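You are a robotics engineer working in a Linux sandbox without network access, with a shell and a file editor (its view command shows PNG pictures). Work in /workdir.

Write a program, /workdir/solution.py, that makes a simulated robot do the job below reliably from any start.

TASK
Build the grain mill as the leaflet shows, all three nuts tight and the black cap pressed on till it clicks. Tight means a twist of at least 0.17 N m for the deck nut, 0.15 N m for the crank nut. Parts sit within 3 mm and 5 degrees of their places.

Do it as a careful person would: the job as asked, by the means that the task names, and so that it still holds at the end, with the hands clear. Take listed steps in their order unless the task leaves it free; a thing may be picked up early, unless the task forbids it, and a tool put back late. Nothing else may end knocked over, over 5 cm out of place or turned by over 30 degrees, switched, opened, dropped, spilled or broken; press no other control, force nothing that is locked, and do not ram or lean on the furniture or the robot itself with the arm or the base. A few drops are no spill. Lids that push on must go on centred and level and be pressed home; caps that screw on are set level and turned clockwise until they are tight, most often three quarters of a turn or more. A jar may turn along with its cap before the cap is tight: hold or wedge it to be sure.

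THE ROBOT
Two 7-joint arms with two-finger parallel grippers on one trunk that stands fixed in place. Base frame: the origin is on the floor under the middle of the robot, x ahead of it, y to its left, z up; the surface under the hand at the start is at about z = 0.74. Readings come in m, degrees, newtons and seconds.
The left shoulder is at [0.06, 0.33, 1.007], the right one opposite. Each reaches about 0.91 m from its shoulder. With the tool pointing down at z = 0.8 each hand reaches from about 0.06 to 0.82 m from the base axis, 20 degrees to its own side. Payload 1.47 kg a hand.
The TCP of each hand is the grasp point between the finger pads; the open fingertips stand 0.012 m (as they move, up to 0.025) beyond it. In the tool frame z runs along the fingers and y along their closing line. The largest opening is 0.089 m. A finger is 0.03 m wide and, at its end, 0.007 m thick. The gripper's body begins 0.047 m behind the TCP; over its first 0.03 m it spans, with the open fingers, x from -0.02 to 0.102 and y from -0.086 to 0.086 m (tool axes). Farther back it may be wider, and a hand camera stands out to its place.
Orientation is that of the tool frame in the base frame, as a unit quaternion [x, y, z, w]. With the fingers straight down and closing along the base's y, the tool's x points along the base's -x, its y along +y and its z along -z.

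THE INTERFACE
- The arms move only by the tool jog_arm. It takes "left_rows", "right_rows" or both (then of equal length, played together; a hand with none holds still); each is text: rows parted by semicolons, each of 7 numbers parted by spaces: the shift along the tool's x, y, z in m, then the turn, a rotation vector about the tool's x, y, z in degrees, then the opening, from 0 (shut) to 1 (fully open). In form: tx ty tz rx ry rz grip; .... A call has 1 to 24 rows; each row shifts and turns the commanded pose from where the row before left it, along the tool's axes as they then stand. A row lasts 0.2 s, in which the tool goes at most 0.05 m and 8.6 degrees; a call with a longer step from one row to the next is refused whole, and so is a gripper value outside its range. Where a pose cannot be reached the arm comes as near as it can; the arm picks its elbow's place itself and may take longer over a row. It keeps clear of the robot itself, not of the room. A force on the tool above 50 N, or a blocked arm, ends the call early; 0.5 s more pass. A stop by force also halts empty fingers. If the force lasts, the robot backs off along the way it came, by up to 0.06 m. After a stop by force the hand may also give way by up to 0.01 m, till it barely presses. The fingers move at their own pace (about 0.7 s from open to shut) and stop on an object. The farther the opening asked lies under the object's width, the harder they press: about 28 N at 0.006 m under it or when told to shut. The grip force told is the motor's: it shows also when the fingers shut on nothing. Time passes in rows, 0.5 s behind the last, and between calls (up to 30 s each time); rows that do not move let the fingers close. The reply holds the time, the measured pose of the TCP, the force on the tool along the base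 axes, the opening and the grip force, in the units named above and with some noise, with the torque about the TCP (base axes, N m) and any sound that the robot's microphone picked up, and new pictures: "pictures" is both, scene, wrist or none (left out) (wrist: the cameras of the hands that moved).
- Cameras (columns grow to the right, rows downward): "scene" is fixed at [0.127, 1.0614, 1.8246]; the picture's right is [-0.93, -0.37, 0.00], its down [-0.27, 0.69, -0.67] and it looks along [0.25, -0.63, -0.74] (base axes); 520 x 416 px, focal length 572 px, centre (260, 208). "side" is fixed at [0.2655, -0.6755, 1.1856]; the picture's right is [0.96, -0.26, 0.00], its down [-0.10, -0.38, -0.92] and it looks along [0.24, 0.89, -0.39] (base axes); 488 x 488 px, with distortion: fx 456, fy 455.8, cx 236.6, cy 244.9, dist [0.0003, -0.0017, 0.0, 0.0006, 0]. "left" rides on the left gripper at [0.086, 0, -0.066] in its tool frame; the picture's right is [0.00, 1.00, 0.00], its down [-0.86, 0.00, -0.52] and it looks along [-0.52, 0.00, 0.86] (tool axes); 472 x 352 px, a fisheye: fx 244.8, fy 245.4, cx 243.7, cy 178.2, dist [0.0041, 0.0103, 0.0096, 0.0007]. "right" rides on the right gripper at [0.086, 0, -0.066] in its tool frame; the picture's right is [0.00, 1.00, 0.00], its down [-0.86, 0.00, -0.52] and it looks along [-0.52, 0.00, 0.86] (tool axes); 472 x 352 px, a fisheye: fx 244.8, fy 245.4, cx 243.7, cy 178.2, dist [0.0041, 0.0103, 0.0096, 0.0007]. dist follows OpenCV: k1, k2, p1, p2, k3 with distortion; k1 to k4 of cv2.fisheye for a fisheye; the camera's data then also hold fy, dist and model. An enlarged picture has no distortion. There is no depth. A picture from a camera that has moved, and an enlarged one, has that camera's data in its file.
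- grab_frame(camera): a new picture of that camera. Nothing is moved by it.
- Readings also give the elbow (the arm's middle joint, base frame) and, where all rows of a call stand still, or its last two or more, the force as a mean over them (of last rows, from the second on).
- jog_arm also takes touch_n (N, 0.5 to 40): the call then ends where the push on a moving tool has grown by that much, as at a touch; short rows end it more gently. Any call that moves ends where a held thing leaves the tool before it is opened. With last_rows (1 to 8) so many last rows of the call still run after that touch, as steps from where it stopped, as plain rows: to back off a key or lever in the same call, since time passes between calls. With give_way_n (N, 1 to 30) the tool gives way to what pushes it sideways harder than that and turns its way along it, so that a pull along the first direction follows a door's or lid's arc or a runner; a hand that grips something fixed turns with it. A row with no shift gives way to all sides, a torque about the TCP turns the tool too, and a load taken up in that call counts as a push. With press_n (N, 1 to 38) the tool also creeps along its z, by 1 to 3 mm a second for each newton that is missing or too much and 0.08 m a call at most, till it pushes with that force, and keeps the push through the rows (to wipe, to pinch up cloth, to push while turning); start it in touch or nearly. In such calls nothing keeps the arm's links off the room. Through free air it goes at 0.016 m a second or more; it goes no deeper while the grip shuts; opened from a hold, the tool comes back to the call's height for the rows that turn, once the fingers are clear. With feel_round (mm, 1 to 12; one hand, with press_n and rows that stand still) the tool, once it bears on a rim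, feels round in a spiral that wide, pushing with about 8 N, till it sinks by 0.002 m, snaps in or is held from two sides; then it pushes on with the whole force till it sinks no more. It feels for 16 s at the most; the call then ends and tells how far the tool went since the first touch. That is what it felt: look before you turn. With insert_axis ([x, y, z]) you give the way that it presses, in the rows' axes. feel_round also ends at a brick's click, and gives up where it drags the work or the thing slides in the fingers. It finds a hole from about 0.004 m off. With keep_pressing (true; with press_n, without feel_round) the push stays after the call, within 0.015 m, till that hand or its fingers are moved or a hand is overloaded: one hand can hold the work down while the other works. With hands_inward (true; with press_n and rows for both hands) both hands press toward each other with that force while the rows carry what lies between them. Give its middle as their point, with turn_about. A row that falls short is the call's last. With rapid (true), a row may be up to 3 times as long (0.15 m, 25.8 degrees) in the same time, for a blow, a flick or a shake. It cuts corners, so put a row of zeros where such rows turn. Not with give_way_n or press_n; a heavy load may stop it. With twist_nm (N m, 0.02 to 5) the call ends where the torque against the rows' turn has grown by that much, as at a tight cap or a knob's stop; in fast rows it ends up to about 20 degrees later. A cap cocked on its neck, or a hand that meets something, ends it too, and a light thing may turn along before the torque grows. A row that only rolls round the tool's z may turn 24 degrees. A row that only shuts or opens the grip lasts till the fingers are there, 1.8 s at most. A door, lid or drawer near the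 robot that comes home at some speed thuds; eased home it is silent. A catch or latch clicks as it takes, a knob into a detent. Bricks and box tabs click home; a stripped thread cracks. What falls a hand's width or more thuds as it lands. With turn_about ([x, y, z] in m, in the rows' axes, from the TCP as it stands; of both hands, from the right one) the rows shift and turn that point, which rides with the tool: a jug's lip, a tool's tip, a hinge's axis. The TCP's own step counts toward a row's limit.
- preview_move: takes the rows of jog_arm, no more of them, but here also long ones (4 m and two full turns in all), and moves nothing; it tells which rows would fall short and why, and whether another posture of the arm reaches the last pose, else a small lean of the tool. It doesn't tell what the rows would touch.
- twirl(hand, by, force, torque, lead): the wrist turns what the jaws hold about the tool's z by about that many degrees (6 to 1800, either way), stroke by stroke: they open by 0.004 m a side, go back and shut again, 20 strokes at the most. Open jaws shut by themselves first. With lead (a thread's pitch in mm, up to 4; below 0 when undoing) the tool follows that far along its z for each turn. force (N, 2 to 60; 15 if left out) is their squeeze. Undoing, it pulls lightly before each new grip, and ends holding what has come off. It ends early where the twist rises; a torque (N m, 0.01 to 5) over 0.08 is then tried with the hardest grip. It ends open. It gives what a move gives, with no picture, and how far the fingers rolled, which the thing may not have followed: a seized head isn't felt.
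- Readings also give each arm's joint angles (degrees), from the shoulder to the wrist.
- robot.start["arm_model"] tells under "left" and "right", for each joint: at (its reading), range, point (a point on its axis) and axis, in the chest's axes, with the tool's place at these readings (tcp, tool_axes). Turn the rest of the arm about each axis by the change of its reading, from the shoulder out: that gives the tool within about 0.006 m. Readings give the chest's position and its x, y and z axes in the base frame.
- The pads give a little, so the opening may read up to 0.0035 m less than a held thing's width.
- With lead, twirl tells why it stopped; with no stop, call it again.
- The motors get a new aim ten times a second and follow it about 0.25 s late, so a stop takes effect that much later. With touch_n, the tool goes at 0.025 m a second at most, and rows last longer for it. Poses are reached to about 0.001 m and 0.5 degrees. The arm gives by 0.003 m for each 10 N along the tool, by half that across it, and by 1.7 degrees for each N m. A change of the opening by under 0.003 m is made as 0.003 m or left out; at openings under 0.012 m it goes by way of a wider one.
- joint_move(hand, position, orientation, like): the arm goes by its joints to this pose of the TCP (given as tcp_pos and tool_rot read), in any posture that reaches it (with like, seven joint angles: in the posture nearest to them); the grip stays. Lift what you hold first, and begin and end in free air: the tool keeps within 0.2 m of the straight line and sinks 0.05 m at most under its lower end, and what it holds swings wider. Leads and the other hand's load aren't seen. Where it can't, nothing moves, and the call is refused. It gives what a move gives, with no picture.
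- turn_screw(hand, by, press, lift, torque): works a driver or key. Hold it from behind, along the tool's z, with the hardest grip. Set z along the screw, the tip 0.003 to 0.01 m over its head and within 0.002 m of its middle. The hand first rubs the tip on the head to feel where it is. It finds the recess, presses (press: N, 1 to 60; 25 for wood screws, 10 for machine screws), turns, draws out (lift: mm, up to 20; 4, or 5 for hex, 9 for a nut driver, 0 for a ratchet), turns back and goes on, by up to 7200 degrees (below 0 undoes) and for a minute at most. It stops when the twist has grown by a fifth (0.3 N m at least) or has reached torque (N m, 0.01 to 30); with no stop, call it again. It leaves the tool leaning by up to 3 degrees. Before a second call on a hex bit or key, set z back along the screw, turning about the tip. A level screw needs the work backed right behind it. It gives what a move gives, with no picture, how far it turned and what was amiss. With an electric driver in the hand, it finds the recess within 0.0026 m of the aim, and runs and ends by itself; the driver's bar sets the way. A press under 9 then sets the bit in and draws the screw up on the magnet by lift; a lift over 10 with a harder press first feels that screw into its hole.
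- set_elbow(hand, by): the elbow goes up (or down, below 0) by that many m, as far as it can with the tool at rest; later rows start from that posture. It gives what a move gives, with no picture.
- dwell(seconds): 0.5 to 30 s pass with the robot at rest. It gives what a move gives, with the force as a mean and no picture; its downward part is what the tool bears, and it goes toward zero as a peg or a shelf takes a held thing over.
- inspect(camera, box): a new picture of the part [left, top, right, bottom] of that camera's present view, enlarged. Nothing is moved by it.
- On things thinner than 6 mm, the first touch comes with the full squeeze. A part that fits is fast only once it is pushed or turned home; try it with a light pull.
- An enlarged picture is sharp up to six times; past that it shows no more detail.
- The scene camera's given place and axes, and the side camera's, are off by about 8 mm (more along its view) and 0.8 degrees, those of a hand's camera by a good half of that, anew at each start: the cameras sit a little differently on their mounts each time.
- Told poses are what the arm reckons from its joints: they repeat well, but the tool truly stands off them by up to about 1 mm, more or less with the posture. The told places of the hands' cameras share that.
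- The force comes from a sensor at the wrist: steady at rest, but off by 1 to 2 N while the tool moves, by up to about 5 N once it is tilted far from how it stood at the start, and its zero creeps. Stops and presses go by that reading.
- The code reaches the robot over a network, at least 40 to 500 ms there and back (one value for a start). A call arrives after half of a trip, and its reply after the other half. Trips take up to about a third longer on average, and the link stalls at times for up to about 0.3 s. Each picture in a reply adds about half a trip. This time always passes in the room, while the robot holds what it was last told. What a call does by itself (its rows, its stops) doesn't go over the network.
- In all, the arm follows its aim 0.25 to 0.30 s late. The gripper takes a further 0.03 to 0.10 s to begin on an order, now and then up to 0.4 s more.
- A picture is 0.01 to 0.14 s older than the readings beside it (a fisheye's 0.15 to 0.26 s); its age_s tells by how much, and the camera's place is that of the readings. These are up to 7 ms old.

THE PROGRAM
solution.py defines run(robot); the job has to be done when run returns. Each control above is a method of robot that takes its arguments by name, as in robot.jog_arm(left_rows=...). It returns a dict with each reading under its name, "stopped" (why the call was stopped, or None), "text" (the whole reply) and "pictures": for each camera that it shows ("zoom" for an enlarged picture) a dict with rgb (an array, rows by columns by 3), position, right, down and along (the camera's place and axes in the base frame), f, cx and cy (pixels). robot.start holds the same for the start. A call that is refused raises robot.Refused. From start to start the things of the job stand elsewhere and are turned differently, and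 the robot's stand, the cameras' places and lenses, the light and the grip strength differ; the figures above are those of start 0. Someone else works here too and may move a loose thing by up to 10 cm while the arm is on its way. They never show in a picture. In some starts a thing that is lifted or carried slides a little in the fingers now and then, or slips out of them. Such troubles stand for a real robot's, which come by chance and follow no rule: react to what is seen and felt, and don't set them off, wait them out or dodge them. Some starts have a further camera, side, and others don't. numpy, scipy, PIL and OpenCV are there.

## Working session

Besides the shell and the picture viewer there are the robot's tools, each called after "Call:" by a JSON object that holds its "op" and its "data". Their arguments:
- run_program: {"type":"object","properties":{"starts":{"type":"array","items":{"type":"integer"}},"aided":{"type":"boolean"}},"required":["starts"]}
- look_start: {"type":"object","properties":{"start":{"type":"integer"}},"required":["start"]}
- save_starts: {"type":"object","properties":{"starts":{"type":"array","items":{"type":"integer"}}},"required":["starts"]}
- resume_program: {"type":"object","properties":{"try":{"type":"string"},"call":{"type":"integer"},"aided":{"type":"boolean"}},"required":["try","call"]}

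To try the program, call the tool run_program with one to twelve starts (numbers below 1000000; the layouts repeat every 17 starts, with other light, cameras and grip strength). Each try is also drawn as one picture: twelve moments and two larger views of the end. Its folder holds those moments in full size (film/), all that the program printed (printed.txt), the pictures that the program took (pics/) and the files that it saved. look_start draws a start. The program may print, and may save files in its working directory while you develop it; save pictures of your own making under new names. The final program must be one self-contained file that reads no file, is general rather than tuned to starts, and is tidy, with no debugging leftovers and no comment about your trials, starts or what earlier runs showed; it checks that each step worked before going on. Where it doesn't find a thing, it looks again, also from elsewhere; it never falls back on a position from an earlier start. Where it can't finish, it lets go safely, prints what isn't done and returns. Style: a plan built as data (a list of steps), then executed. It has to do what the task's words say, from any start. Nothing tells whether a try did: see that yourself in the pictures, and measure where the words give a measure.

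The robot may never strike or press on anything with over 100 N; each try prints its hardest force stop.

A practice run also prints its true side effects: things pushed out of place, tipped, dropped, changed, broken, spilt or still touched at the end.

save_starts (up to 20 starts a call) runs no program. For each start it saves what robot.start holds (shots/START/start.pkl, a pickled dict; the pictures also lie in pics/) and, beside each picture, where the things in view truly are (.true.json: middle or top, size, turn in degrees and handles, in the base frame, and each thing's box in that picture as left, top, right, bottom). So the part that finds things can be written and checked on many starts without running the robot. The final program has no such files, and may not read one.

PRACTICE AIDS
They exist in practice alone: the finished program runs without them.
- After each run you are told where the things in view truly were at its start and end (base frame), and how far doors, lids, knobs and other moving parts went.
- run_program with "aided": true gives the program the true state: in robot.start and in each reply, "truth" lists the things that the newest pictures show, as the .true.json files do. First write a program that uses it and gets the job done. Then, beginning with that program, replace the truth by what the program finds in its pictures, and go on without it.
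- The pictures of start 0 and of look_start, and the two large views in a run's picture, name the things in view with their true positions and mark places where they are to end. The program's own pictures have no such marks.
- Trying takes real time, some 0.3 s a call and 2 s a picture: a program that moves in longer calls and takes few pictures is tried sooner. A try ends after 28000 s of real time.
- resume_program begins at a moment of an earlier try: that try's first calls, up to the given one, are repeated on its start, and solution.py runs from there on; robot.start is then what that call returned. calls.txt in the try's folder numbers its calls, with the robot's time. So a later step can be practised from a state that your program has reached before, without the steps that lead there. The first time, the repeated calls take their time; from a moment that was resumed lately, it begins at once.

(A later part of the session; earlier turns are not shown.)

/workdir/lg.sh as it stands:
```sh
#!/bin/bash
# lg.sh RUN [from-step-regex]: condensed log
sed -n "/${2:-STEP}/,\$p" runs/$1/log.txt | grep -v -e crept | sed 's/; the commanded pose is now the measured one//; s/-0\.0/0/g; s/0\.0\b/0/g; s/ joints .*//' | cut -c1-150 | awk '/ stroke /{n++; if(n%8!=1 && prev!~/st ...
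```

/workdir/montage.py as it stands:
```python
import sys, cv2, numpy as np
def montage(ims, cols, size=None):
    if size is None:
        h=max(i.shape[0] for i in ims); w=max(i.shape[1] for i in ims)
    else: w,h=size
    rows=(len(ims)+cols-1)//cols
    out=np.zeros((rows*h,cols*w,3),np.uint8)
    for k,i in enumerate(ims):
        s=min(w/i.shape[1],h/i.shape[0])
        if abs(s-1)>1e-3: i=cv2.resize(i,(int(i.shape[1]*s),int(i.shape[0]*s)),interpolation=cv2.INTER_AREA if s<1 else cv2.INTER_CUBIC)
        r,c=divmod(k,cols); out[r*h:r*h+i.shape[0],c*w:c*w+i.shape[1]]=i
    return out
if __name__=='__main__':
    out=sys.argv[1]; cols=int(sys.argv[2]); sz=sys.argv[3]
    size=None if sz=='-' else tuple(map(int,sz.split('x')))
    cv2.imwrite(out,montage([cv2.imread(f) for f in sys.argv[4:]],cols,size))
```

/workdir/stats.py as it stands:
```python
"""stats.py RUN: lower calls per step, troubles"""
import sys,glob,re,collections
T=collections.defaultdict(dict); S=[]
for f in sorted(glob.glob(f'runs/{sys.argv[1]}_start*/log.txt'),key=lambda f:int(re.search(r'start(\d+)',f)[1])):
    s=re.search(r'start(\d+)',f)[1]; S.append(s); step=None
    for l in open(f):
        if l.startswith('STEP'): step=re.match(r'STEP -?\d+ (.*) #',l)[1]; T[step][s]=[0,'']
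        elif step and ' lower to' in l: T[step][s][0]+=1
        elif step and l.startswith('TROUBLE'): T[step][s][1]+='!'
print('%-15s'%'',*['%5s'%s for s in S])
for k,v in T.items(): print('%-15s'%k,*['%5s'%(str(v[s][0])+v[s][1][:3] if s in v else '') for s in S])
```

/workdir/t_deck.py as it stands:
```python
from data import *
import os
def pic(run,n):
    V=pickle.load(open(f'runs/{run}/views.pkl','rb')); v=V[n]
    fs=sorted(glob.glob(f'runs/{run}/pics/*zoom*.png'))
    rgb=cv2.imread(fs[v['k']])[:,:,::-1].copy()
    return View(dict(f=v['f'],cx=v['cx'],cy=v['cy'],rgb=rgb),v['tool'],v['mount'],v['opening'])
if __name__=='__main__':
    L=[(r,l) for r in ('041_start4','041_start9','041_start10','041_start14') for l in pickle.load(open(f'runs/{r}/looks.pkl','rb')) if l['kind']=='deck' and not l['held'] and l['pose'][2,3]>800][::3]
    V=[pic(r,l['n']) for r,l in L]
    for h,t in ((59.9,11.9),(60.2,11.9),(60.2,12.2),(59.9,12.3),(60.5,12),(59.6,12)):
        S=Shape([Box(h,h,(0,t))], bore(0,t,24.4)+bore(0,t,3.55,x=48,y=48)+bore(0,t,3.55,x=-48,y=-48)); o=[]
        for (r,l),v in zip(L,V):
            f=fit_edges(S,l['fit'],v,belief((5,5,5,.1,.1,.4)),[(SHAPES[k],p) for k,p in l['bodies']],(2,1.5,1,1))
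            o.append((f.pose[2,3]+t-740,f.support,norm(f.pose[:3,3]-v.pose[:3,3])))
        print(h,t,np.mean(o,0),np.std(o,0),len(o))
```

Call:
{"op": "run_program", "data": {"starts": [1,11,22,23,26,37,44,29,30,31,32,33]}}

```text
start 1: the program ran to its end; ended at 526 s after 294 calls; force stops 0; side effects: none; picture: runs/053_start1/film.png
truly, at the start (base frame, m): mill base middle [0.605, -0.032, 0.798], turned -4.0 degrees; notched side panel middle [0.637, 0.358, 0.783], turned -80.0 degrees; plain back panel middle [0.673, 0.364, 0.783], turned -80.0 degrees; notched side panel middle [0.708, 0.37, 0.783], turned -80.0 degrees; meal drawer middle [0.63, 0.237, 0.776], turned -11.0 degrees; spindle bridge middle [0.407, 0.094, 0.75], turned 137.0 degrees; square spindle middle [0.737, -0.138, 0.806], turned -73.0 degrees; gap ring middle [0.468, -0.053, 0.743], turned 95.0 degrees; cone burr middle [0.365, -0.241, 0.75], turned 157.0 degrees; bearing sleeve middle [0.548, 0.159, 0.765], turned -174.0 degrees; mill deck middle [0.394, 0.248, 0.746], turned 2.0 degrees; ring burr middle [0.62, -0.29, 0.753], turned 9.0 degrees; copper hopper middle [0.748, -0.255, 0.762], turned -180.0 degrees; mill crank middle [0.618, -0.153, 0.766], turned 4.0 degrees; crank grip middle [0.529, -0.164, 0.755], turned 8.0 degrees; deck nut middle [0.689, 0.125, 0.746], turned 89.0 degrees
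truly, at the end (base frame, m): mill base middle [0.605, -0.032, 0.798], turned -4.0 degrees; notched side panel middle [0.557, -0.03, 0.795], turned -94.0 degrees; plain back panel middle [0.609, 0.016, 0.795], turned -4.0 degrees; notched side panel middle [0.653, -0.036, 0.795], turned -94.0 degrees; meal drawer middle [0.605, -0.046, 0.794], turned -4.0 degrees; spindle bridge middle [0.605, -0.033, 0.803], turned 176.0 degrees; square spindle middle [0.604, -0.033, 0.857], turned -94.0 degrees; gap ring middle [0.467, 0.014, 0.743], turned 97.0 degrees; cone burr middle [0.365, -0.241, 0.75], turned 157.0 degrees; bearing sleeve middle [0.548, 0.159, 0.765], turned -174.0 degrees; mill deck middle [0.394, 0.248, 0.746], turned 2.0 degrees; ring burr middle [0.62, -0.29, 0.753], turned 9.0 degrees; copper hopper middle [0.748, -0.255, 0.762], turned -180.0 degrees; mill crank middle [0.618, -0.153, 0.766], turned 4.0 degrees; crank grip middle [0.529, -0.164, 0.755], turned 8.0 degrees; deck nut middle [0.689, 0.125, 0.746], turned 89.0 degrees
fit the spindle: the spindle slipped out of the fingers
fit the gap ring: the gap ring is no longer where it was
fit the gap ring: no room for the hand
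fit the gap ring: no room for the hand
fit the gap ring: no room for the hand
fit the gap ring: no room for the hand
fit the gap ring: no room for the hand
fit the gap ring: no room for the hand
FAILED AssertionError('gave up')

start 11: the program ran to its end; ended at 1645 s after 851 calls; force stops 0; side effects: none; picture: runs/053_start11/film.png
truly, at the start (base frame, m): mill base middle [0.629, 0.124, 0.798], turned -179.0 degrees; notched side panel middle [0.704, 0.435, 0.783], turned -88.0 degrees; plain back panel middle [0.74, 0.436, 0.783], turned -88.0 degrees; notched side panel middle [0.776, 0.437, 0.783], turned -88.0 degrees; meal drawer middle [0.623, 0.272, 0.776], turned -72.0 degrees; spindle bridge middle [0.411, 0.247, 0.75], turned 178.0 degrees; square spindle middle [0.624, 0.004, 0.806], turned -82.0 degrees; gap ring middle [0.426, 0.135, 0.743], turned -77.0 degrees; cone burr middle [0.49, 0.193, 0.75], turned 97.0 degrees; bearing sleeve middle [0.47, 0.104, 0.765], turned -103.0 degrees; mill deck middle [0.562, 0.448, 0.758], turned -123.0 degrees; ring burr middle [0.474, 0.038, 0.753], turned -108.0 degrees; copper hopper middle [0.528, -0.12, 0.762], turned -20.0 degrees; mill crank middle [0.538, -0.281, 0.766], turned 39.0 degrees; crank grip middle [0.667, -0.139, 0.755], turned 21.0 degrees; deck nut middle [0.377, 0.191, 0.746], turned 83.0 degrees
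truly, at the end (base frame, m): mill base middle [0.629, 0.124, 0.798], turned -179.0 degrees; notched side panel middle [0.678, 0.125, 0.795], turned 91.0 degrees; plain back panel middle [0.631, 0.076, 0.795], turned -179.0 degrees; notched side panel middle [0.581, 0.122, 0.795], turned -89.0 degrees; meal drawer middle [0.63, 0.138, 0.794], turned -179.0 degrees; spindle bridge middle [0.63, 0.124, 0.803], turned -179.0 degrees; square spindle middle [0.63, 0.123, 0.857], turned -177.0 degrees; gap ring middle [0.631, 0.123, 0.82], turned -15.0 degrees; cone burr middle [0.63, 0.123, 0.834], turned 2.0 degrees; bearing sleeve middle [0.63, 0.123, 0.87], turned 179.0 degrees; mill deck middle [0.629, 0.123, 0.839], turned 1.0 degrees; ring burr middle [0.63, 0.123, 0.84], turned -102.0 degrees; copper hopper middle [0.63, 0.122, 0.869], turned -12.0 degrees; mill crank middle [0.595, 0.119, 0.92], turned -177.0 degrees; crank grip middle [0.558, 0.117, 0.921], turned -55.0 degrees; deck nut middle [0.582, 0.075, 0.851], turned 66.0 degrees
fit the cap: the cap is no longer where it was
point the hopper as on the leaflet: no room for the hand
point the hopper as on the leaflet: no room for the hand
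point the hopper as on the leaflet: no room for the hand
point the hopper as on the leaflet: no room for the hand
point the hopper as on the leaflet: no room for the hand
point the hopper as on the leaflet: no room for the hand
point the hopper as on the leaflet: no room for the hand
FAILED AssertionError('gave up')

start 22: the program ran to its end; ended at 1649 s after 855 calls; force stops 0; side effects: none; picture: runs/053_start22/film.png
truly, at the start (base frame, m): mill base middle [0.591, 0.039, 0.798], turned -91.0 degrees; notched side panel middle [0.684, 0.351, 0.783], turned -97.0 degrees; plain back panel middle [0.719, 0.347, 0.783], turned -97.0 degrees; notched side panel middle [0.755, 0.343, 0.783], turned -97.0 degrees; meal drawer middle [0.577, 0.24, 0.776], turned -60.0 degrees; spindle bridge middle [0.433, 0.104, 0.75], turned -105.0 degrees; square spindle middle [0.716, -0.075, 0.806], turned -118.0 degrees; gap ring middle [0.735, 0.158, 0.743], turned 33.0 degrees; cone burr middle [0.396, -0.041, 0.75], turned 111.0 degrees; bearing sleeve middle [0.599, -0.119, 0.765], turned 113.0 degrees; mill deck middle [0.506, 0.427, 0.754], turned -80.0 degrees; ring burr middle [0.397, -0.12, 0.753], turned -151.0 degrees; copper hopper middle [0.761, -0.285, 0.762], turned -46.0 degrees; mill crank middle [0.582, -0.288, 0.766], turned -177.0 degrees; crank grip middle [0.472, -0.09, 0.755], turned 28.0 degrees; deck nut middle [0.445, 0.224, 0.746], turned 72.0 degrees
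truly, at the end (base frame, m): mill base middle [0.591, 0.039, 0.798], turned -91.0 degrees; notched side panel middle [0.592, 0.087, 0.795], turned 179.0 degrees; plain back panel middle [0.639, 0.038, 0.795], turned 89.0 degrees; notched side panel middle [0.59, -0.009, 0.795], turned 179.0 degrees; meal drawer middle [0.577, 0.04, 0.794], turned -92.0 degrees; spindle bridge middle [0.591, 0.04, 0.803], turned -91.0 degrees; square spindle middle [0.591, 0.038, 0.857], turned -179.0 degrees; gap ring middle [0.591, 0.039, 0.82], turned 21.0 degrees; cone burr middle [0.59, 0.039, 0.834], turned -176.0 degrees; bearing sleeve middle [0.591, 0.037, 0.87], turned 135.0 degrees; mill deck middle [0.59, 0.039, 0.839], turned 89.0 degrees; ring burr middle [0.591, 0.038, 0.84], turned -151.0 degrees; copper hopper middle [0.591, 0.037, 0.869], turned 96.0 degrees; mill crank middle [0.59, 0.001, 0.919], turned -91.0 degrees; crank grip middle [0.59, -0.036, 0.919], turned 41.0 degrees; deck nut middle [0.544, 0.088, 0.851], turned 40.0 degrees
point the hopper as on the leaflet: no room for the hand
point the hopper as on the leaflet: no room for the hand
point the hopper as on the leaflet: no room for the hand
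point the hopper as on the leaflet: no room for the hand
point the hopper as on the leaflet: no room for the hand
point the hopper as on the leaflet: no room for the hand
point the hopper as on the leaflet: no room for the hand
FAILED AssertionError('gave up')

start 23: the program ran to its end; ended at 1657 s after 968 calls; force stops 0; side effects: none; picture: runs/053_start23/film.png
truly, at the start (base frame, m): mill base middle [0.608, 0.058, 0.798], turned -92.0 degrees; notched side panel middle [0.68, 0.424, 0.783], turned -81.0 degrees; plain back panel middle [0.716, 0.429, 0.783], turned -81.0 degrees; notched side panel middle [0.752, 0.434, 0.783], turned -81.0 degrees; meal drawer middle [0.71, 0.275, 0.776], turned -177.0 degrees; spindle bridge middle [0.418, 0.435, 0.75], turned 74.0 degrees; square spindle middle [0.64, -0.089, 0.806], turned -117.0 degrees; gap ring middle [0.619, 0.176, 0.743], turned 83.0 degrees; cone burr middle [0.535, 0.228, 0.75], turned -51.0 degrees; bearing sleeve middle [0.475, -0.004, 0.765], turned 23.0 degrees; mill deck middle [0.555, 0.417, 0.758], turned 101.0 degrees; ring burr middle [0.453, 0.09, 0.753], turned 57.0 degrees; copper hopper middle [0.664, -0.23, 0.762], turned 129.0 degrees; mill crank middle [0.448, -0.288, 0.766], turned 38.0 degrees; crank grip middle [0.411, -0.154, 0.755], turned -2.0 degrees; deck nut middle [0.416, 0.197, 0.746], turned -73.0 degrees
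truly, at the end (base frame, m): mill base middle [0.608, 0.059, 0.798], turned -92.0 degrees; notched side panel middle [0.61, 0.107, 0.795], turned -2.0 degrees; plain back panel middle [0.657, 0.056, 0.795], turned -92.0 degrees; notched side panel middle [0.607, 0.01, 0.795], turned -2.0 degrees; meal drawer middle [0.594, 0.06, 0.794], turned -92.0 degrees; spindle bridge middle [0.609, 0.06, 0.803], turned -92.0 degrees; square spindle middle [0.608, 0.058, 0.857], turned -179.0 degrees; gap ring middle [0.608, 0.06, 0.82], turned -152.0 degrees; cone burr middle [0.608, 0.059, 0.834], turned 2.0 degrees; bearing sleeve middle [0.607, 0.058, 0.87], turned 39.0 degrees; mill deck middle [0.608, 0.059, 0.839], turned -92.0 degrees; ring burr middle [0.607, 0.059, 0.84], turned 69.0 degrees; copper hopper middle [0.607, 0.058, 0.869], turned -88.0 degrees; mill crank middle [0.606, 0.021, 0.92], turned -92.0 degrees; crank grip middle [0.605, -0.016, 0.919], turned -7.0 degrees; deck nut middle [0.655, 0.009, 0.851], turned -105.0 degrees
fit the cap: the cap is not all the way down
fit the cap: the cap is not all the way down
fit the cap: the cap is not all the way down
fit the cap: the cap is not all the way down
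fit the cap: the cap is not all the way down
fit the cap: the cap is not all the way down
point the hopper as on the leaflet: no room for the hand
point the hopper as on the leaflet: no room for the hand
point the hopper as on the leaflet: no room for the hand
point the hopper as on the leaflet: no room for the hand
point the hopper as on the leaflet: no room for the hand
point the hopper as on the leaflet: no room for the hand
point the hopper as on the leaflet: no room for the hand
FAILED AssertionError('gave up')

start 26: the program ran to its end; ended at 1261 s after 750 calls; force stops 0; side effects: none; picture: runs/053_start26/film.png
truly, at the start (base frame, m): mill base middle [0.625, 0.041, 0.798], turned -91.0 degrees; notched side panel middle [0.733, 0.34, 0.783], turned -75.0 degrees; plain back panel middle [0.768, 0.35, 0.783], turned -75.0 degrees; notched side panel middle [0.802, 0.359, 0.783], turned -75.0 degrees; meal drawer middle [0.683, 0.21, 0.776], turned -27.0 degrees; spindle bridge middle [0.492, 0.047, 0.75], turned -87.0 degrees; square spindle middle [0.725, -0.092, 0.806], turned -90.0 degrees; gap ring middle [0.513, -0.086, 0.743], turned -175.0 degrees; cone burr middle [0.536, -0.178, 0.75], turned -62.0 degrees; bearing sleeve middle [0.424, 0.021, 0.765], turned -30.0 degrees; mill deck middle [0.562, 0.416, 0.757], turned 27.0 degrees; ring burr middle [0.587, -0.302, 0.753], turned 175.0 degrees; copper hopper middle [0.745, -0.279, 0.762], turned 174.0 degrees; mill crank middle [0.358, -0.228, 0.766], turned 11.0 degrees; crank grip middle [0.655, -0.122, 0.755], turned 171.0 degrees; deck nut middle [0.507, 0.15, 0.746], turned 28.0 degrees
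truly, at the end (base frame, m): mill base middle [0.625, 0.041, 0.798], turned -91.0 degrees; notched side panel middle [0.627, 0.09, 0.795], turned -1.0 degrees; plain back panel middle [0.674, 0.04, 0.795], turned -91.0 degrees; notched side panel middle [0.625, -0.007, 0.795], turned 179.0 degrees; meal drawer middle [0.611, 0.042, 0.794], turned -91.0 degrees; spindle bridge middle [0.626, 0.042, 0.803], turned -91.0 degrees; square spindle middle [0.626, 0.04, 0.857], turned -87.0 degrees; gap ring middle [0.627, 0.041, 0.82], turned 68.0 degrees; cone burr middle [0.626, 0.041, 0.834], turned -84.0 degrees; bearing sleeve middle [0.626, 0.039, 0.87], turned -15.0 degrees; mill deck middle [0.625, 0.041, 0.839], turned -91.0 degrees; ring burr middle [0.626, 0.04, 0.84], turned -156.0 degrees; copper hopper middle [0.626, 0.039, 0.869], turned -89.0 degrees; mill crank middle [0.627, 0.002, 0.919], turned -89.0 degrees; crank grip middle [0.655, -0.122, 0.755], turned 171.0 degrees; deck nut middle [0.578, 0.09, 0.851], turned -11.0 degrees
fit the crank grip: no free way for the hand
fit the crank grip: no free way for the hand
fit the crank grip: no free way for the hand
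fit the crank grip: no free way for the hand
fit the crank grip: no free way for the hand
fit the crank grip: no free way for the hand
fit the crank grip: no free way for the hand
FAILED AssertionError('gave up')

start 37: the program ran to its end; ended at 880 s after 469 calls; force stops 0; side effects: none; picture: runs/053_start37/film.png
truly, at the start (base frame, m): mill base middle [0.655, 0.133, 0.798], turned -94.0 degrees; notched side panel middle [0.708, 0.46, 0.783], turned -72.0 degrees; plain back panel middle [0.742, 0.471, 0.783], turned -72.0 degrees; notched side panel middle [0.777, 0.482, 0.783], turned -72.0 degrees; meal drawer middle [0.688, 0.285, 0.776], turned -75.0 degrees; spindle bridge middle [0.538, 0.281, 0.75], turned -121.0 degrees; square spindle middle [0.696, 0.001, 0.806], turned -63.0 degrees; gap ring middle [0.508, 0.142, 0.743], turned 164.0 degrees; cone burr middle [0.48, -0.255, 0.75], turned -32.0 degrees; bearing sleeve middle [0.545, 0.062, 0.765], turned -9.0 degrees; mill deck middle [0.546, 0.552, 0.753], turned 29.0 degrees; ring burr middle [0.57, -0.061, 0.753], turned -19.0 degrees; copper hopper middle [0.698, -0.104, 0.762], turned 92.0 degrees; mill crank middle [0.399, -0.017, 0.766], turned 107.0 degrees; crank grip middle [0.484, -0.046, 0.755], turned 38.0 degrees; deck nut middle [0.326, 0.164, 0.746], turned 120.0 degrees
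truly, at the end (base frame, m): mill base middle [0.655, 0.133, 0.798], turned -94.0 degrees; notched side panel middle [0.659, 0.181, 0.795], turned -4.0 degrees; plain back panel middle [0.703, 0.13, 0.795], turned -94.0 degrees; notched side panel middle [0.652, 0.085, 0.795], turned 176.0 degrees; meal drawer middle [0.642, 0.133, 0.794], turned -95.0 degrees; spindle bridge middle [0.656, 0.132, 0.803], turned 86.0 degrees; square spindle middle [0.626, 0.13, 0.813], turned -5.0 degrees; gap ring middle [0.508, 0.142, 0.743], turned 164.0 degrees; cone burr middle [0.48, -0.255, 0.75], turned -32.0 degrees; bearing sleeve middle [0.545, 0.062, 0.765], turned -9.0 degrees; mill deck middle [0.546, 0.552, 0.753], turned 29.0 degrees; ring burr middle [0.57, -0.061, 0.753], turned -19.0 degrees; copper hopper middle [0.698, -0.104, 0.762], turned 92.0 degrees; mill crank middle [0.399, -0.017, 0.766], turned 107.0 degrees; crank grip middle [0.484, -0.046, 0.755], turned 38.0 degrees; deck nut middle [0.326, 0.164, 0.746], turned 120.0 degrees
fit the spindle: the spindle is not where it should be
fit the spindle: the spindle is no longer where it was
fit the spindle: the spindle is nowhere to be seen
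fit the spindle: the spindle is nowhere to be seen
fit the spindle: the spindle is nowhere to be seen
fit the spindle: the spindle is nowhere to be seen
fit the spindle: the spindle is nowhere to be seen
FAILED AssertionError('gave up')

start 44: the program ran to its end; ended at 1553 s after 873 calls; force stops 0; side effects: none; picture: runs/053_start44/film.png
truly, at the start (base frame, m): mill base middle [0.665, -0.007, 0.798], turned -90.0 degrees; notched side panel middle [0.751, 0.323, 0.783], turned -82.0 degrees; plain back panel middle [0.787, 0.327, 0.783], turned -82.0 degrees; notched side panel middle [0.822, 0.332, 0.783], turned -82.0 degrees; meal drawer middle [0.743, 0.159, 0.776], turned 23.0 degrees; spindle bridge middle [0.502, 0.057, 0.75], turned 35.0 degrees; square spindle middle [0.782, -0.19, 0.806], turned -81.0 degrees; gap ring middle [0.458, -0.066, 0.743], turned -112.0 degrees; cone burr middle [0.592, 0.159, 0.75], turned -136.0 degrees; bearing sleeve middle [0.786, -0.01, 0.765], turned 67.0 degrees; mill deck middle [0.432, 0.19, 0.746], turned 178.0 degrees; ring burr middle [0.579, -0.141, 0.753], turned 57.0 degrees; copper hopper middle [0.683, -0.159, 0.762], turned 89.0 degrees; mill crank middle [0.681, -0.337, 0.766], turned 45.0 degrees; crank grip middle [0.447, -0.253, 0.755], turned -168.0 degrees; deck nut middle [0.523, -0.048, 0.746], turned 173.0 degrees
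truly, at the end (base frame, m): mill base middle [0.665, -0.007, 0.798], turned -90.0 degrees; notched side panel middle [0.664, 0.041, 0.795], turned 0.0 degrees; plain back panel middle [0.713, -0.008, 0.795], turned -90.0 degrees; notched side panel middle [0.664, -0.055, 0.795], turned -180.0 degrees; meal drawer middle [0.651, -0.007, 0.794], turned -90.0 degrees; spindle bridge middle [0.664, -0.007, 0.803], turned 90.0 degrees; square spindle middle [0.664, -0.008, 0.857], turned 94.0 degrees; gap ring middle [0.664, -0.007, 0.82], turned 44.0 degrees; cone burr middle [0.664, -0.007, 0.834], turned 3.0 degrees; bearing sleeve middle [0.664, -0.008, 0.87], turned 86.0 degrees; mill deck middle [0.665, -0.008, 0.839], turned 90.0 degrees; ring burr middle [0.665, -0.007, 0.84], turned 12.0 degrees; copper hopper middle [0.664, -0.007, 0.869], turned 88.0 degrees; mill crank middle [0.666, -0.042, 0.921], turned -90.0 degrees; crank grip middle [0.666, -0.079, 0.921], turned 116.0 degrees; deck nut middle [0.617, 0.041, 0.851], turned 171.0 degrees

start 29: the program ran to its end; ended at 1594 s after 871 calls; force stops 0; side effects: none; picture: runs/053_start29/film.png
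truly, at the start (base frame, m): mill base middle [0.621, 0.039, 0.798], turned -85.0 degrees; notched side panel middle [0.657, 0.363, 0.783], turned -106.0 degrees; plain back panel middle [0.692, 0.353, 0.783], turned -106.0 degrees; notched side panel middle [0.727, 0.343, 0.783], turned -106.0 degrees; meal drawer middle [0.667, 0.206, 0.776], turned 30.0 degrees; spindle bridge middle [0.529, 0.222, 0.75], turned -78.0 degrees; square spindle middle [0.668, -0.114, 0.806], turned -85.0 degrees; gap ring middle [0.737, -0.041, 0.743], turned 50.0 degrees; cone burr middle [0.428, -0.295, 0.75], turned -165.0 degrees; bearing sleeve middle [0.507, -0.157, 0.765], turned -75.0 degrees; mill deck middle [0.41, 0.223, 0.746], turned -88.0 degrees; ring burr middle [0.532, -0.223, 0.753], turned 143.0 degrees; copper hopper middle [0.684, -0.249, 0.762], turned 107.0 degrees; mill crank middle [0.391, 0.046, 0.766], turned -34.0 degrees; crank grip middle [0.474, -0.026, 0.755], turned 93.0 degrees; deck nut middle [0.477, 0.128, 0.746], turned 144.0 degrees
truly, at the end (base frame, m): mill base middle [0.621, 0.039, 0.798], turned -85.0 degrees; notched side panel middle [0.618, 0.087, 0.795], turned -175.0 degrees; plain back panel middle [0.669, 0.043, 0.795], turned 95.0 degrees; notched side panel middle [0.626, -0.009, 0.795], turned -175.0 degrees; meal drawer middle [0.607, 0.037, 0.794], turned -85.0 degrees; spindle bridge middle [0.622, 0.04, 0.803], turned -85.0 degrees; square spindle middle [0.622, 0.038, 0.857], turned -88.0 degrees; gap ring middle [0.623, 0.039, 0.82], turned 49.0 degrees; cone burr middle [0.622, 0.039, 0.834], turned -179.0 degrees; bearing sleeve middle [0.622, 0.037, 0.87], turned -124.0 degrees; mill deck middle [0.622, 0.038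, 0.839], turned -85.0 degrees; ring burr middle [0.622, 0.038, 0.84], turned 159.0 degrees; copper hopper middle [0.622, 0.037, 0.869], turned 92.0 degrees; mill crank middle [0.624, 0.001, 0.919], turned -87.0 degrees; crank grip middle [0.626, -0.036, 0.919], turned 66.0 degrees; deck nut middle [0.673, -0.005, 0.851], turned -134.0 degrees
fit the ring burr: the ring burr is no longer where it was
fit the crank: the fingers met something on their way to the crank
point the hopper as on the leaflet: no room for the hand
point the hopper as on the leaflet: no room for the hand
point the hopper as on the leaflet: no room for the hand
point the hopper as on the leaflet: no room for the hand
point the hopper as on the leaflet: no room for the hand
point the hopper as on the leaflet: no room for the hand
point the hopper as on the leaflet: no room for the hand
FAILED AssertionError('gave up')

start 30: the program ran to its end; ended at 913 s after 565 calls; force stops 0; side effects: none; picture: runs/053_start30/film.png
truly, at the start (base frame, m): mill base middle [0.663, 0.154, 0.798], turned -89.0 degrees; notched side panel middle [0.732, 0.444, 0.783], turned -97.0 degrees; plain back panel middle [0.767, 0.44, 0.783], turned -97.0 degrees; notched side panel middle [0.803, 0.436, 0.783], turned -97.0 degrees; meal drawer middle [0.631, 0.331, 0.776], turned -39.0 degrees; spindle bridge middle [0.812, 0.562, 0.75], turned -116.0 degrees; square spindle middle [0.636, -0.046, 0.806], turned -93.0 degrees; gap ring middle [0.445, -0.081, 0.743], turned -5.0 degrees; cone burr middle [0.56, -0.121, 0.75], turned -113.0 degrees; bearing sleeve middle [0.501, 0.024, 0.765], turned 171.0 degrees; mill deck middle [0.483, 0.571, 0.752], turned -134.0 degrees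; ring burr middle [0.557, -0.192, 0.753], turned 6.0 degrees; copper hopper middle [0.778, -0.155, 0.762], turned -115.0 degrees; mill crank middle [0.382, -0.122, 0.766], turned -104.0 degrees; crank grip middle [0.473, 0.34, 0.755], turned -78.0 degrees; deck nut middle [0.545, 0.181, 0.746], turned -102.0 degrees
truly, at the end (base frame, m): mill base middle [0.663, 0.154, 0.798], turned -89.0 degrees; notched side panel middle [0.662, 0.202, 0.795], turned -179.0 degrees; plain back panel middle [0.711, 0.154, 0.795], turned 91.0 degrees; notched side panel middle [0.663, 0.106, 0.795], turned -179.0 degrees; meal drawer middle [0.65, 0.153, 0.794], turned -89.0 degrees; spindle bridge middle [0.662, 0.155, 0.803], turned 91.0 degrees; square spindle middle [0.662, 0.155, 0.857], turned -91.0 degrees; gap ring middle [0.662, 0.155, 0.82], turned -111.0 degrees; cone burr middle [0.662, 0.155, 0.834], turned -90.0 degrees; bearing sleeve middle [0.501, 0.024, 0.765], turned 171.0 degrees; mill deck middle [0.664, 0.153, 0.839], turned 91.0 degrees; ring burr middle [0.663, 0.153, 0.84], turned -23.0 degrees; copper hopper middle [0.778, -0.155, 0.762], turned -115.0 degrees; mill crank middle [0.382, -0.122, 0.766], turned -104.0 degrees; crank grip middle [0.473, 0.34, 0.755], turned -78.0 degrees; deck nut middle [0.545, 0.181, 0.746], turned -102.0 degrees
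fit the back deck nut: no room for the hand
fit the back deck nut: no room for the hand
fit the back deck nut: no room for the hand
fit the back deck nut: no room for the hand
fit the back deck nut: no room for the hand
fit the back deck nut: no room for the hand
fit the back deck nut: no room for the hand
FAILED AssertionError('gave up')

start 31: the program ran to its end; ended at 1386 s after 846 calls; force stops 0; side effects: none; picture: runs/053_start31/film.png
truly, at the start (base frame, m): mill base middle [0.621, 0.152, 0.798], turned -92.0 degrees; notched side panel middle [0.746, 0.475, 0.783], turned -110.0 degrees; plain back panel middle [0.78, 0.462, 0.783], turned -110.0 degrees; notched side panel middle [0.814, 0.449, 0.783], turned -110.0 degrees; meal drawer middle [0.666, 0.316, 0.776], turned 127.0 degrees; spindle bridge middle [0.566, 0.312, 0.75], turned -91.0 degrees; square spindle middle [0.715, 0.012, 0.806], turned -69.0 degrees; gap ring middle [0.5, 0.178, 0.743], turned -19.0 degrees; cone burr middle [0.429, 0.112, 0.75], turned -23.0 degrees; bearing sleeve middle [0.442, -0.11, 0.765], turned -38.0 degrees; mill deck middle [0.405, 0.38, 0.746], turned -28.0 degrees; ring burr middle [0.625, -0.019, 0.753], turned 150.0 degrees; copper hopper middle [0.696, -0.13, 0.762], turned -94.0 degrees; mill crank middle [0.583, -0.138, 0.766], turned -135.0 degrees; crank grip middle [0.42, 0.025, 0.755], turned 122.0 degrees; deck nut middle [0.506, 0.06, 0.746], turned 172.0 degrees
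truly, at the end (base frame, m): mill base middle [0.621, 0.152, 0.798], turned -92.0 degrees; notched side panel middle [0.623, 0.2, 0.795], turned 178.0 degrees; plain back panel middle [0.669, 0.15, 0.795], turned 88.0 degrees; notched side panel middle [0.619, 0.104, 0.795], turned 178.0 degrees; meal drawer middle [0.607, 0.152, 0.794], turned -91.0 degrees; spindle bridge middle [0.621, 0.153, 0.803], turned 88.0 degrees; square spindle middle [0.621, 0.15, 0.857], turned -1.0 degrees; gap ring middle [0.622, 0.152, 0.82], turned -36.0 degrees; cone burr middle [0.621, 0.151, 0.834], turned 1.0 degrees; bearing sleeve middle [0.621, 0.15, 0.87], turned -19.0 degrees; mill deck middle [0.621, 0.151, 0.839], turned 88.0 degrees; ring burr middle [0.622, 0.15, 0.84], turned 163.0 degrees; copper hopper middle [0.622, 0.15, 0.869], turned -91.0 degrees; mill crank middle [0.62, 0.112, 0.919], turned -92.0 degrees; crank grip middle [0.619, 0.075, 0.918], turned 135.0 degrees; deck nut middle [0.574, 0.201, 0.851], turned 172.0 degrees
move the parts that the mill would shut in: the deck nut is no longer where it was
fit the cap: the cap is not all the way down

start 32: the program ran to its end; ended at 1614 s after 813 calls; force stops 0; side effects: none; picture: runs/053_start32/film.png
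truly, at the start (base frame, m): mill base middle [0.646, 0.096, 0.798], turned -90.0 degrees; notched side panel middle [0.711, 0.441, 0.783], turned -123.0 degrees; plain back panel middle [0.742, 0.421, 0.783], turned -123.0 degrees; notched side panel middle [0.772, 0.401, 0.783], turned -123.0 degrees; meal drawer middle [0.718, 0.286, 0.776], turned -2.0 degrees; spindle bridge middle [0.544, 0.257, 0.75], turned -84.0 degrees; square spindle middle [0.771, 0.022, 0.806], turned -89.0 degrees; gap ring middle [0.753, 0.182, 0.743], turned -85.0 degrees; cone burr middle [0.515, -0.163, 0.75], turned 94.0 degrees; bearing sleeve middle [0.714, -0.024, 0.765], turned -12.0 degrees; mill deck middle [0.524, 0.415, 0.756], turned 143.0 degrees; ring burr middle [0.44, 0.008, 0.753], turned 97.0 degrees; copper hopper middle [0.78, -0.165, 0.762], turned 24.0 degrees; mill crank middle [0.407, -0.188, 0.766], turned -15.0 degrees; crank grip middle [0.538, -0.009, 0.755], turned 3.0 degrees; deck nut middle [0.499, 0.145, 0.746], turned -88.0 degrees
truly, at the end (base frame, m): mill base middle [0.646, 0.096, 0.798], turned -90.0 degrees; notched side panel middle [0.646, 0.144, 0.795], turned -180.0 degrees; plain back panel middle [0.694, 0.096, 0.795], turned 90.0 degrees; notched side panel middle [0.646, 0.048, 0.795], turned -180.0 degrees; meal drawer middle [0.632, 0.096, 0.794], turned -89.0 degrees; spindle bridge middle [0.647, 0.097, 0.803], turned -90.0 degrees; square spindle middle [0.646, 0.095, 0.857], turned 178.0 degrees; gap ring middle [0.646, 0.097, 0.82], turned -82.0 degrees; cone burr middle [0.647, 0.096, 0.834], turned -179.0 degrees; bearing sleeve middle [0.646, 0.095, 0.87], turned -24.0 degrees; mill deck middle [0.645, 0.096, 0.839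], turned -90.0 degrees; ring burr middle [0.646, 0.096, 0.84], turned 128.0 degrees; copper hopper middle [0.646, 0.095, 0.869], turned 89.0 degrees; mill crank middle [0.647, 0.059, 0.92], turned -89.0 degrees; crank grip middle [0.648, 0.022, 0.919], turned -42.0 degrees; deck nut middle [0.694, 0.048, 0.851], turned -7.0 degrees
fit the bridge: the bridge is not in the hand as it should be
fit the bridge: the bridge is no longer where it was
fit the cap: no room for the hand
fit the cap: no room for the hand
fit the cap: no room for the hand
fit the cap: no room for the hand
fit the cap: no room for the hand
fit the cap: no room for the hand
fit the cap: no room for the hand
FAILED AssertionError('gave up')

start 33: the program ran to its end; ended at 1406 s after 819 calls; force stops 0; side effects: none; picture: runs/053_start33/film.png
truly, at the start (base frame, m): mill base middle [0.62, 0.006, 0.798], turned -88.0 degrees; notched side panel middle [0.653, 0.303, 0.783], turned -95.0 degrees; plain back panel middle [0.689, 0.299, 0.783], turned -95.0 degrees; notched side panel middle [0.725, 0.296, 0.783], turned -95.0 degrees; meal drawer middle [0.659, 0.168, 0.776], turned -30.0 degrees; spindle bridge middle [0.586, 0.429, 0.75], turned -168.0 degrees; square spindle middle [0.694, -0.152, 0.806], turned -93.0 degrees; gap ring middle [0.67, -0.214, 0.743], turned 49.0 degrees; cone burr middle [0.535, -0.256, 0.75], turned -55.0 degrees; bearing sleeve middle [0.497, -0.138, 0.765], turned -124.0 degrees; mill deck middle [0.434, 0.351, 0.758], turned 88.0 degrees; ring burr middle [0.799, -0.282, 0.753], turned -1.0 degrees; copper hopper middle [0.54, -0.363, 0.762], turned -177.0 degrees; mill crank middle [0.386, -0.172, 0.766], turned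 39.0 degrees; crank grip middle [0.683, -0.313, 0.755], turned 109.0 degrees; deck nut middle [0.417, 0.041, 0.746], turned 160.0 degrees
truly, at the end (base frame, m): mill base middle [0.62, 0.006, 0.798], turned -88.0 degrees; notched side panel middle [0.619, 0.054, 0.795], turned -178.0 degrees; plain back panel middle [0.668, 0.007, 0.795], turned 92.0 degrees; notched side panel middle [0.622, -0.043, 0.795], turned -178.0 degrees; meal drawer middle [0.606, 0.006, 0.794], turned -89.0 degrees; spindle bridge middle [0.621, 0.007, 0.803], turned 92.0 degrees; square spindle middle [0.62, 0.004, 0.857], turned -91.0 degrees; gap ring middle [0.62, 0.007, 0.82], turned -161.0 degrees; cone burr middle [0.62, 0.006, 0.834], turned -90.0 degrees; bearing sleeve middle [0.619, 0.004, 0.87], turned -115.0 degrees; mill deck middle [0.619, 0.005, 0.839], turned -88.0 degrees; ring burr middle [0.619, 0.004, 0.84], turned 3.0 degrees; copper hopper middle [0.619, 0.004, 0.869], turned -86.0 degrees; mill crank middle [0.621, -0.033, 0.919], turned -88.0 degrees; crank grip middle [0.621, -0.07, 0.918], turned 138.0 degrees; deck nut middle [0.57, 0.052, 0.851], turned 125.0 degrees
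```

```bash
cd /workdir && python stats.py 053 && diff <(cat src_048/g_bench.py | sed -n '/def gap/,/def park/p') <(cat src/g_bench.py | sed -n '/def gap/,/def park/p')
```

```text
                    1    11    22    23    26    29    30    31    32    33    37    44
find the parts      0     0     0     0     0     0     0     0     0     0     0     0
move the parts      0     0     0     0     0     0     0    0!     0     0     0     0
back panel          1     1     1     1     1     1     1     1     1     1     2     1
left panel          1     1     1     1     1     1     1     1     1     1     1     1
right panel         1     1     1     1     3     1     1     1     1     1     1     1
drawer              1     1     1     1     1     1     1     1     1     1     1     1
bridge              1     1     1     1     1     1    37     1   1!!     1     1     1
spindle            1!     1     1     1     1     1     1     1     1     1  1!!!     1
gap ring         0!!!     1     1     1     1     1     1     1     1     1           1
cone burr                 1     1     1     1     1     1     1     1     1           1
deck                      2     1     1     1     1     2     1     1     1           1
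ring burr                 1     1     1     1    1!     1     1     1     1           1
front deck nut            1     1     1     2     1     1     1     1     1           1
back deck nut             1     1     1     1     2  0!!!     1     1     1           1
hopper                    1     1     1     1     1           4     1     1           1
sleeve                    2     2     2     2     2           2     2     2           2
crank                     1     1     1     1    1!           1     1     1           1
crank nut                 1     1     1     1     1           1     1     1           1
crank grip                1     1     1  0!!!     1           1     1     1           1
cap                      1!     1  1!!!           1          1!  0!!!     1           1
point the crank           0     0     0           0           0           0           0
point the hoppe        0!!!  0!!!  0!!!        0!!!           0           0           0
2c2
<         """The least gap between the hand, with what it holds, and all else."""
---
>         """The least gap between the forearm and hand, with what it holds, and all else."""
8c8
<         return min(clearance(body, others, reach) for body in bodies)
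---
>         return min(self.forearm_gap(arm, tool), *(clearance(body, others, reach) for body in bodies))
20a21,22
>         if ends[1][1] < -4:
>             raise Trouble('no room for the hand')
27c29
<             across = [arm.within_reach(pose) for pose in corners[:1] + arm.line(*corners, step=30)]
---
>             across = [arm.within_reach(pose) for pose in corners[:1] + arm.sweep(*corners)]
36c38
<             raise Trouble(f'the arm was stopped on its way: {reason}')
---
>             raise (OutOfReach if 'out of reach' in reason else Trouble)(f'the arm was stopped on its way: {reason}')
43,44c45,50
<         if arm.pose[2, 3] < SWING_HEIGHT - 10:
<             self.travel(arm, high(arm.pose))
---
>         for way_up in (arm.pose, plumb(arm.pose), arm.stretched(plumb(arm.pose))):
>             if arm.pose[2, 3] < SWING_HEIGHT - 10:
>                 with contextlib.suppress(OutOfReach):
>                     self.travel(arm, high(way_up))
>         if arm.pose[2, 3] < SWING_HEIGHT - 100:
>             raise Trouble('the hand cannot rise')
```

```bash
cd /workdir && ./lg.sh 053_start1 "STEP 5" | head -60; echo ======; ./lg.sh 053_start37 "STEP 5" | head -80; cat t_state.py
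```

```text
STEP 5 spindle #212 cpu 42
  #217 look r spindle sup 0.61 len 473 d [0.2 -0.2 -0.1 -0.2 0 14.6]
  choose right w 7.80 lean 10 bearing 17 slide 0 at <737.2 -137.6 745.1|16.6 0.2>
  #220 look r spindle sup 0.53 len 390 d [0 0.3 -0.1 0 -0.1 0.2]
  #222 settle n 2 was [-0.3 -0.7 0.6 -0.3 0.1 -0.1] is [-0.6 0.6 0.2 0.1 -0.2 -0.1]
  #224 jaws 0 -> 7.9 F [-0.9 -0.3 0]
  #228 look r spindle* sup 0.53 len 478 d [-0.8 -0.7 -20.8 -0.3 -0.7 -0.4]
   #229 jog_arm stopped in row 4 (right hand): the held thing left the tool
TROUBLE fit the spindle: the spindle slipped out of the fingers
DROP spindle #229 at <737.4 -138.0 851.7|16.5 0.8> origin <737.2 -137.3 745.1|16.8 0.2> w 0.00
  #230 jaws 14.9 -> 14.9 F [-0.8 -0.1 -0.1]
  #233 look r spindle sup 0.64 len 401 d [-0.6 0.3 0 0 0.3 0.7]
  choose right w 7.80 lean 10 bearing 17 slide 0 at <736.6 -137.0 745.1|17.5 0.2>
  #236 look r spindle sup 0.53 len 388 d [0.3 0.2 -0.1 0 -0.1 -1.4]
  #238 settle n 2 was [-0.3 -1.0 0.6 -0.3 0.1 1.7] is [-0.6 -0.1 0.1 0 -0.2 0]
  #240 jaws 0 -> 7.9 F [-0.8 -0.1 0.2]
  #244 look r spindle* sup 0.50 len 368 d [-0.3 -0.3 -0.7 -0.1 -0.3 0.2]
  #247 look r base sup 0.62 len 1846 d [-0.1 0.9 0.1 0 0 -0.2]
  #248 look r bridge sup 0.57 len 534 d [0.4 0.4 0.1 0.4 0.1 -0.1]
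  #251 look r spindle* sup 0.52 len 453 d [0.1 0.2 -0.1 0 -0.1 0.1]
  #254 settle n 2 was [0.3 0.1 -0.7 0.2 0 -0.4] is [0.5 0.2 0.3 -0.2 0.4 0.2]
  #256 lower to -6.00 at [-0.6 0 -0.7] F [-0.6 0.3 0.1] True
  #257 jaws 14.9 -> 15.1 F [-0.8 -0.1 -0.2]
  #261 look r base sup 0.65 len 2230 d [0.5 0 0.1 -0.1 0 0]
  #262 look r spindle sup 0.49 len 479 d [-0.6 0 0.1 -0.3 0.2 -0.3]
  CHECKED spindle <-0.6 -0.1 0.1|-0.3 0.4>
STEP 6 gap ring #262 cpu 46
  #265 look r gap ring sup 0.73 len 202 d [-0.1 0.4 0.1 0 0 0]
  choose right w 21 lean 40 bearing -45 slide 0 at <468.1 -53.0 740.1|0 0>
  #268 look r gap ring sup 0.05 len 206 d [-4.2 0.1 0 0 0 0]
TROUBLE fit the gap ring: the gap ring is no longer where it was
SEARCH gap ring
FOUND <467.4 14.2 739.9|0 0>
  #277 look l gap ring sup 0.75 len 205 d [-0.7 -0.5 0.2 0 0 0]
  choose left w 21 lean 40 bearing -105 slide 0 at <466.8 13.7 740.1|0 0>
TROUBLE fit the gap ring: no room for the hand
  #280 look l gap ring sup 0.75 len 204 d [0 0.1 0.2 0 0 0.2]
  choose left w 21 lean 40 bearing -105 slide 0 at <466.8 13.8 740.3|0.1 0>
TROUBLE fit the gap ring: no room for the hand
  #283 look l gap ring sup 0.75 len 205 d [0 0 0 0 0 0]
  choose left w 21 lean 40 bearing -105 slide 0 at <466.8 13.7 740.4|0.2 0>
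TROUBLE fit the gap ring: no room for the hand
  #286 look l gap ring sup 0.75 len 204 d [-0.2 -0.1 0.1 0 0 -0.1]
  choose left w 21 lean 40 bearing -105 slide 0 at <466.6 13.7 740.4|0.1 0>
TROUBLE fit the gap ring: no room for the hand
  #289 look l gap ring sup 0.75 len 204 d [0.1 0.3 0 0 0 0]
  choose left w 21 lean 40 bearing -105 slide 0 at <466.7 14.0 740.5|0.1 0>
TROUBLE fit the gap ring: no room for the hand
  #292 look l gap ring sup 0.75 len 205 d [0 0 0 0 0 0]
  choose left w 21 lean 40 bearing -105 slide 0 at <466.7 14.0 740.5|0.1 0>
TROUBLE fit the gap ring: no room for the hand
Traceback (most recent call last):
  File "solution.py", line 2402, in run
    assert carry_out(bench, task), 'gave up'
           ~~~~~~~~~^^^^^^^^^^^^^
AssertionError: gave up

TROUBLE FAILED AssertionError('gave up')
DONE True #294
======
STEP 5 spindle #210 cpu 42
  #213 look l spindle sup 0.65 len 472 d [-0.7 -0.3 0 0 0 25.1]
  choose left w 7.80 lean 10 bearing -65 slide 0 at <695.7 1.0 745.0|24.6 0>
  #216 look l spindle sup 0.55 len 432 d [0.4 0 0 0 -0.2 0.7]
  #218 settle n 2 was [-0.7 0.2 -0.6 0.2 0.1 -1.0] is [-0.3 -0.1 -0.3 -0.1 -0.3 0.2]
  #220 jaws 0 -> 8.0 F [0 0.1 -0.1]
  #224 look l spindle* sup 0.34 len 338 d [1.6 -4.6 -23.5 -2.5 -1.0 0.7]
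  #225 look l spindle* sup 0.37 len 350 d [4.4 -10 -17.7 -8.1 -3.8 0]
  #228 look l base sup 0.62 len 2157 d [0.3 0 -0.2 0.1 0 -0.1]
  #229 look l bridge sup 0.57 len 484 d [-0.1 0 0 0.3 -0.2 -0.1]
  #232 look l spindle* sup 0.39 len 420 d [1.6 1.2 -23.4 0.7 -0.5 0.5]
  #233 settle n 0 was [0.1 -0.1 0 0 -0.2 -0.1] is [0.1 -0.1 0 0 -0.2 -0.1]
  #234 lower to -6.00 at [-0.2 -1.5 -4.3] F [0.2 0 2.3] False
  #235 jaws 15.0 -> 14.7 F [-0.1 0 -0.2]
  #239 look l base sup 0.64 len 2186 d [0 0 -0.2 0.1 0 0]
  #240 look l spindle sup 0.29 len 482 d [0.4 -1.2 7.9 0.6 -0.7 8.3]
  #243 look l base sup 0.67 len 2234 d [-0.1 0 0 0 0 0]
  #244 look l spindle sup 0.18 len 476 d [1.3 1.2 3.9 -0.5 0.6 15.0]
  #247 look l base sup 0.64 len 2157 d [0.5 -0.1 -0.2 0.1 0 0]
  #248 look l spindle sup 0.30 len 475 d [0.5 0.7 5.8 -0.1 0 18.6]
TROUBLE fit the spindle: the spindle is not where it should be
SEARCH spindle
FOUND <481.0 52.4 737.3|56.6 5.2>
  #288 look l spindle sup 0.20 len 486 d [7.2 -2.7 4.6 0.2 0.6 1.7]
TROUBLE fit the spindle: the spindle is no longer where it was
SEARCH spindle
TROUBLE fit the spindle: the spindle is nowhere to be seen
SEARCH spindle
TROUBLE fit the spindle: the spindle is nowhere to be seen
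SEARCH spindle
TROUBLE fit the spindle: the spindle is nowhere to be seen
SEARCH spindle
TROUBLE fit the spindle: the spindle is nowhere to be seen
SEARCH spindle
TROUBLE fit the spindle: the spindle is nowhere to be seen
Traceback (most recent call last):
  File "solution.py", line 2402, in run
    assert carry_out(bench, task), 'gave up'
           ~~~~~~~~~^^^^^^^^^^^^^
AssertionError: gave up

TROUBLE FAILED AssertionError('gave up')
DONE True #469
from t_deck import *
class FR: pass
def bench_at(run,k):
    d=pickle.load(open(f'runs/{run}/state_{k}.pkl','rb')); b=Builder.__new__(Builder); b.arms=[]
    for v in d['arms']:
        a=Arm.__new__(Arm); vars(a).update(v); b.arms.append(a)
    b.loose=[Thing(*t) for t in d['loose']]; b.mill={n:Thing(*t) for n,t in d['mill'].items()}; b.lost={}; b.phantoms=[]; b.landmark='deck' if 'deck' in b.mill else 'base'
    b.walls=[(Shape([Box(*zip(lo,hi))],pitch=12),p) for lo,hi,p in d['walls']]
    return b
```

```bash
cd /workdir && cat pick.py && python pick.py 3 470 053_start37:216 053_start37:224 053_start37:225 053_start37:232 053_start37:240 053_start37:244
```

```text
"""pick.py cols size run:call ... -> v/m.png"""
import sys, glob, cv2
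from montage import montage
ims=[]
for a in sys.argv[3:]:
    r,n=a.split(':'); im=cv2.imread(glob.glob(f'runs/{r}/o{int(n):04d}*')[0]); cv2.putText(im,r[9:],(3,34),0,.6,(0,0,255),1); ims.append(im)
cv2.imwrite('v/m.png', montage(ims,int(sys.argv[1]),(int(sys.argv[2]),)*2))
```

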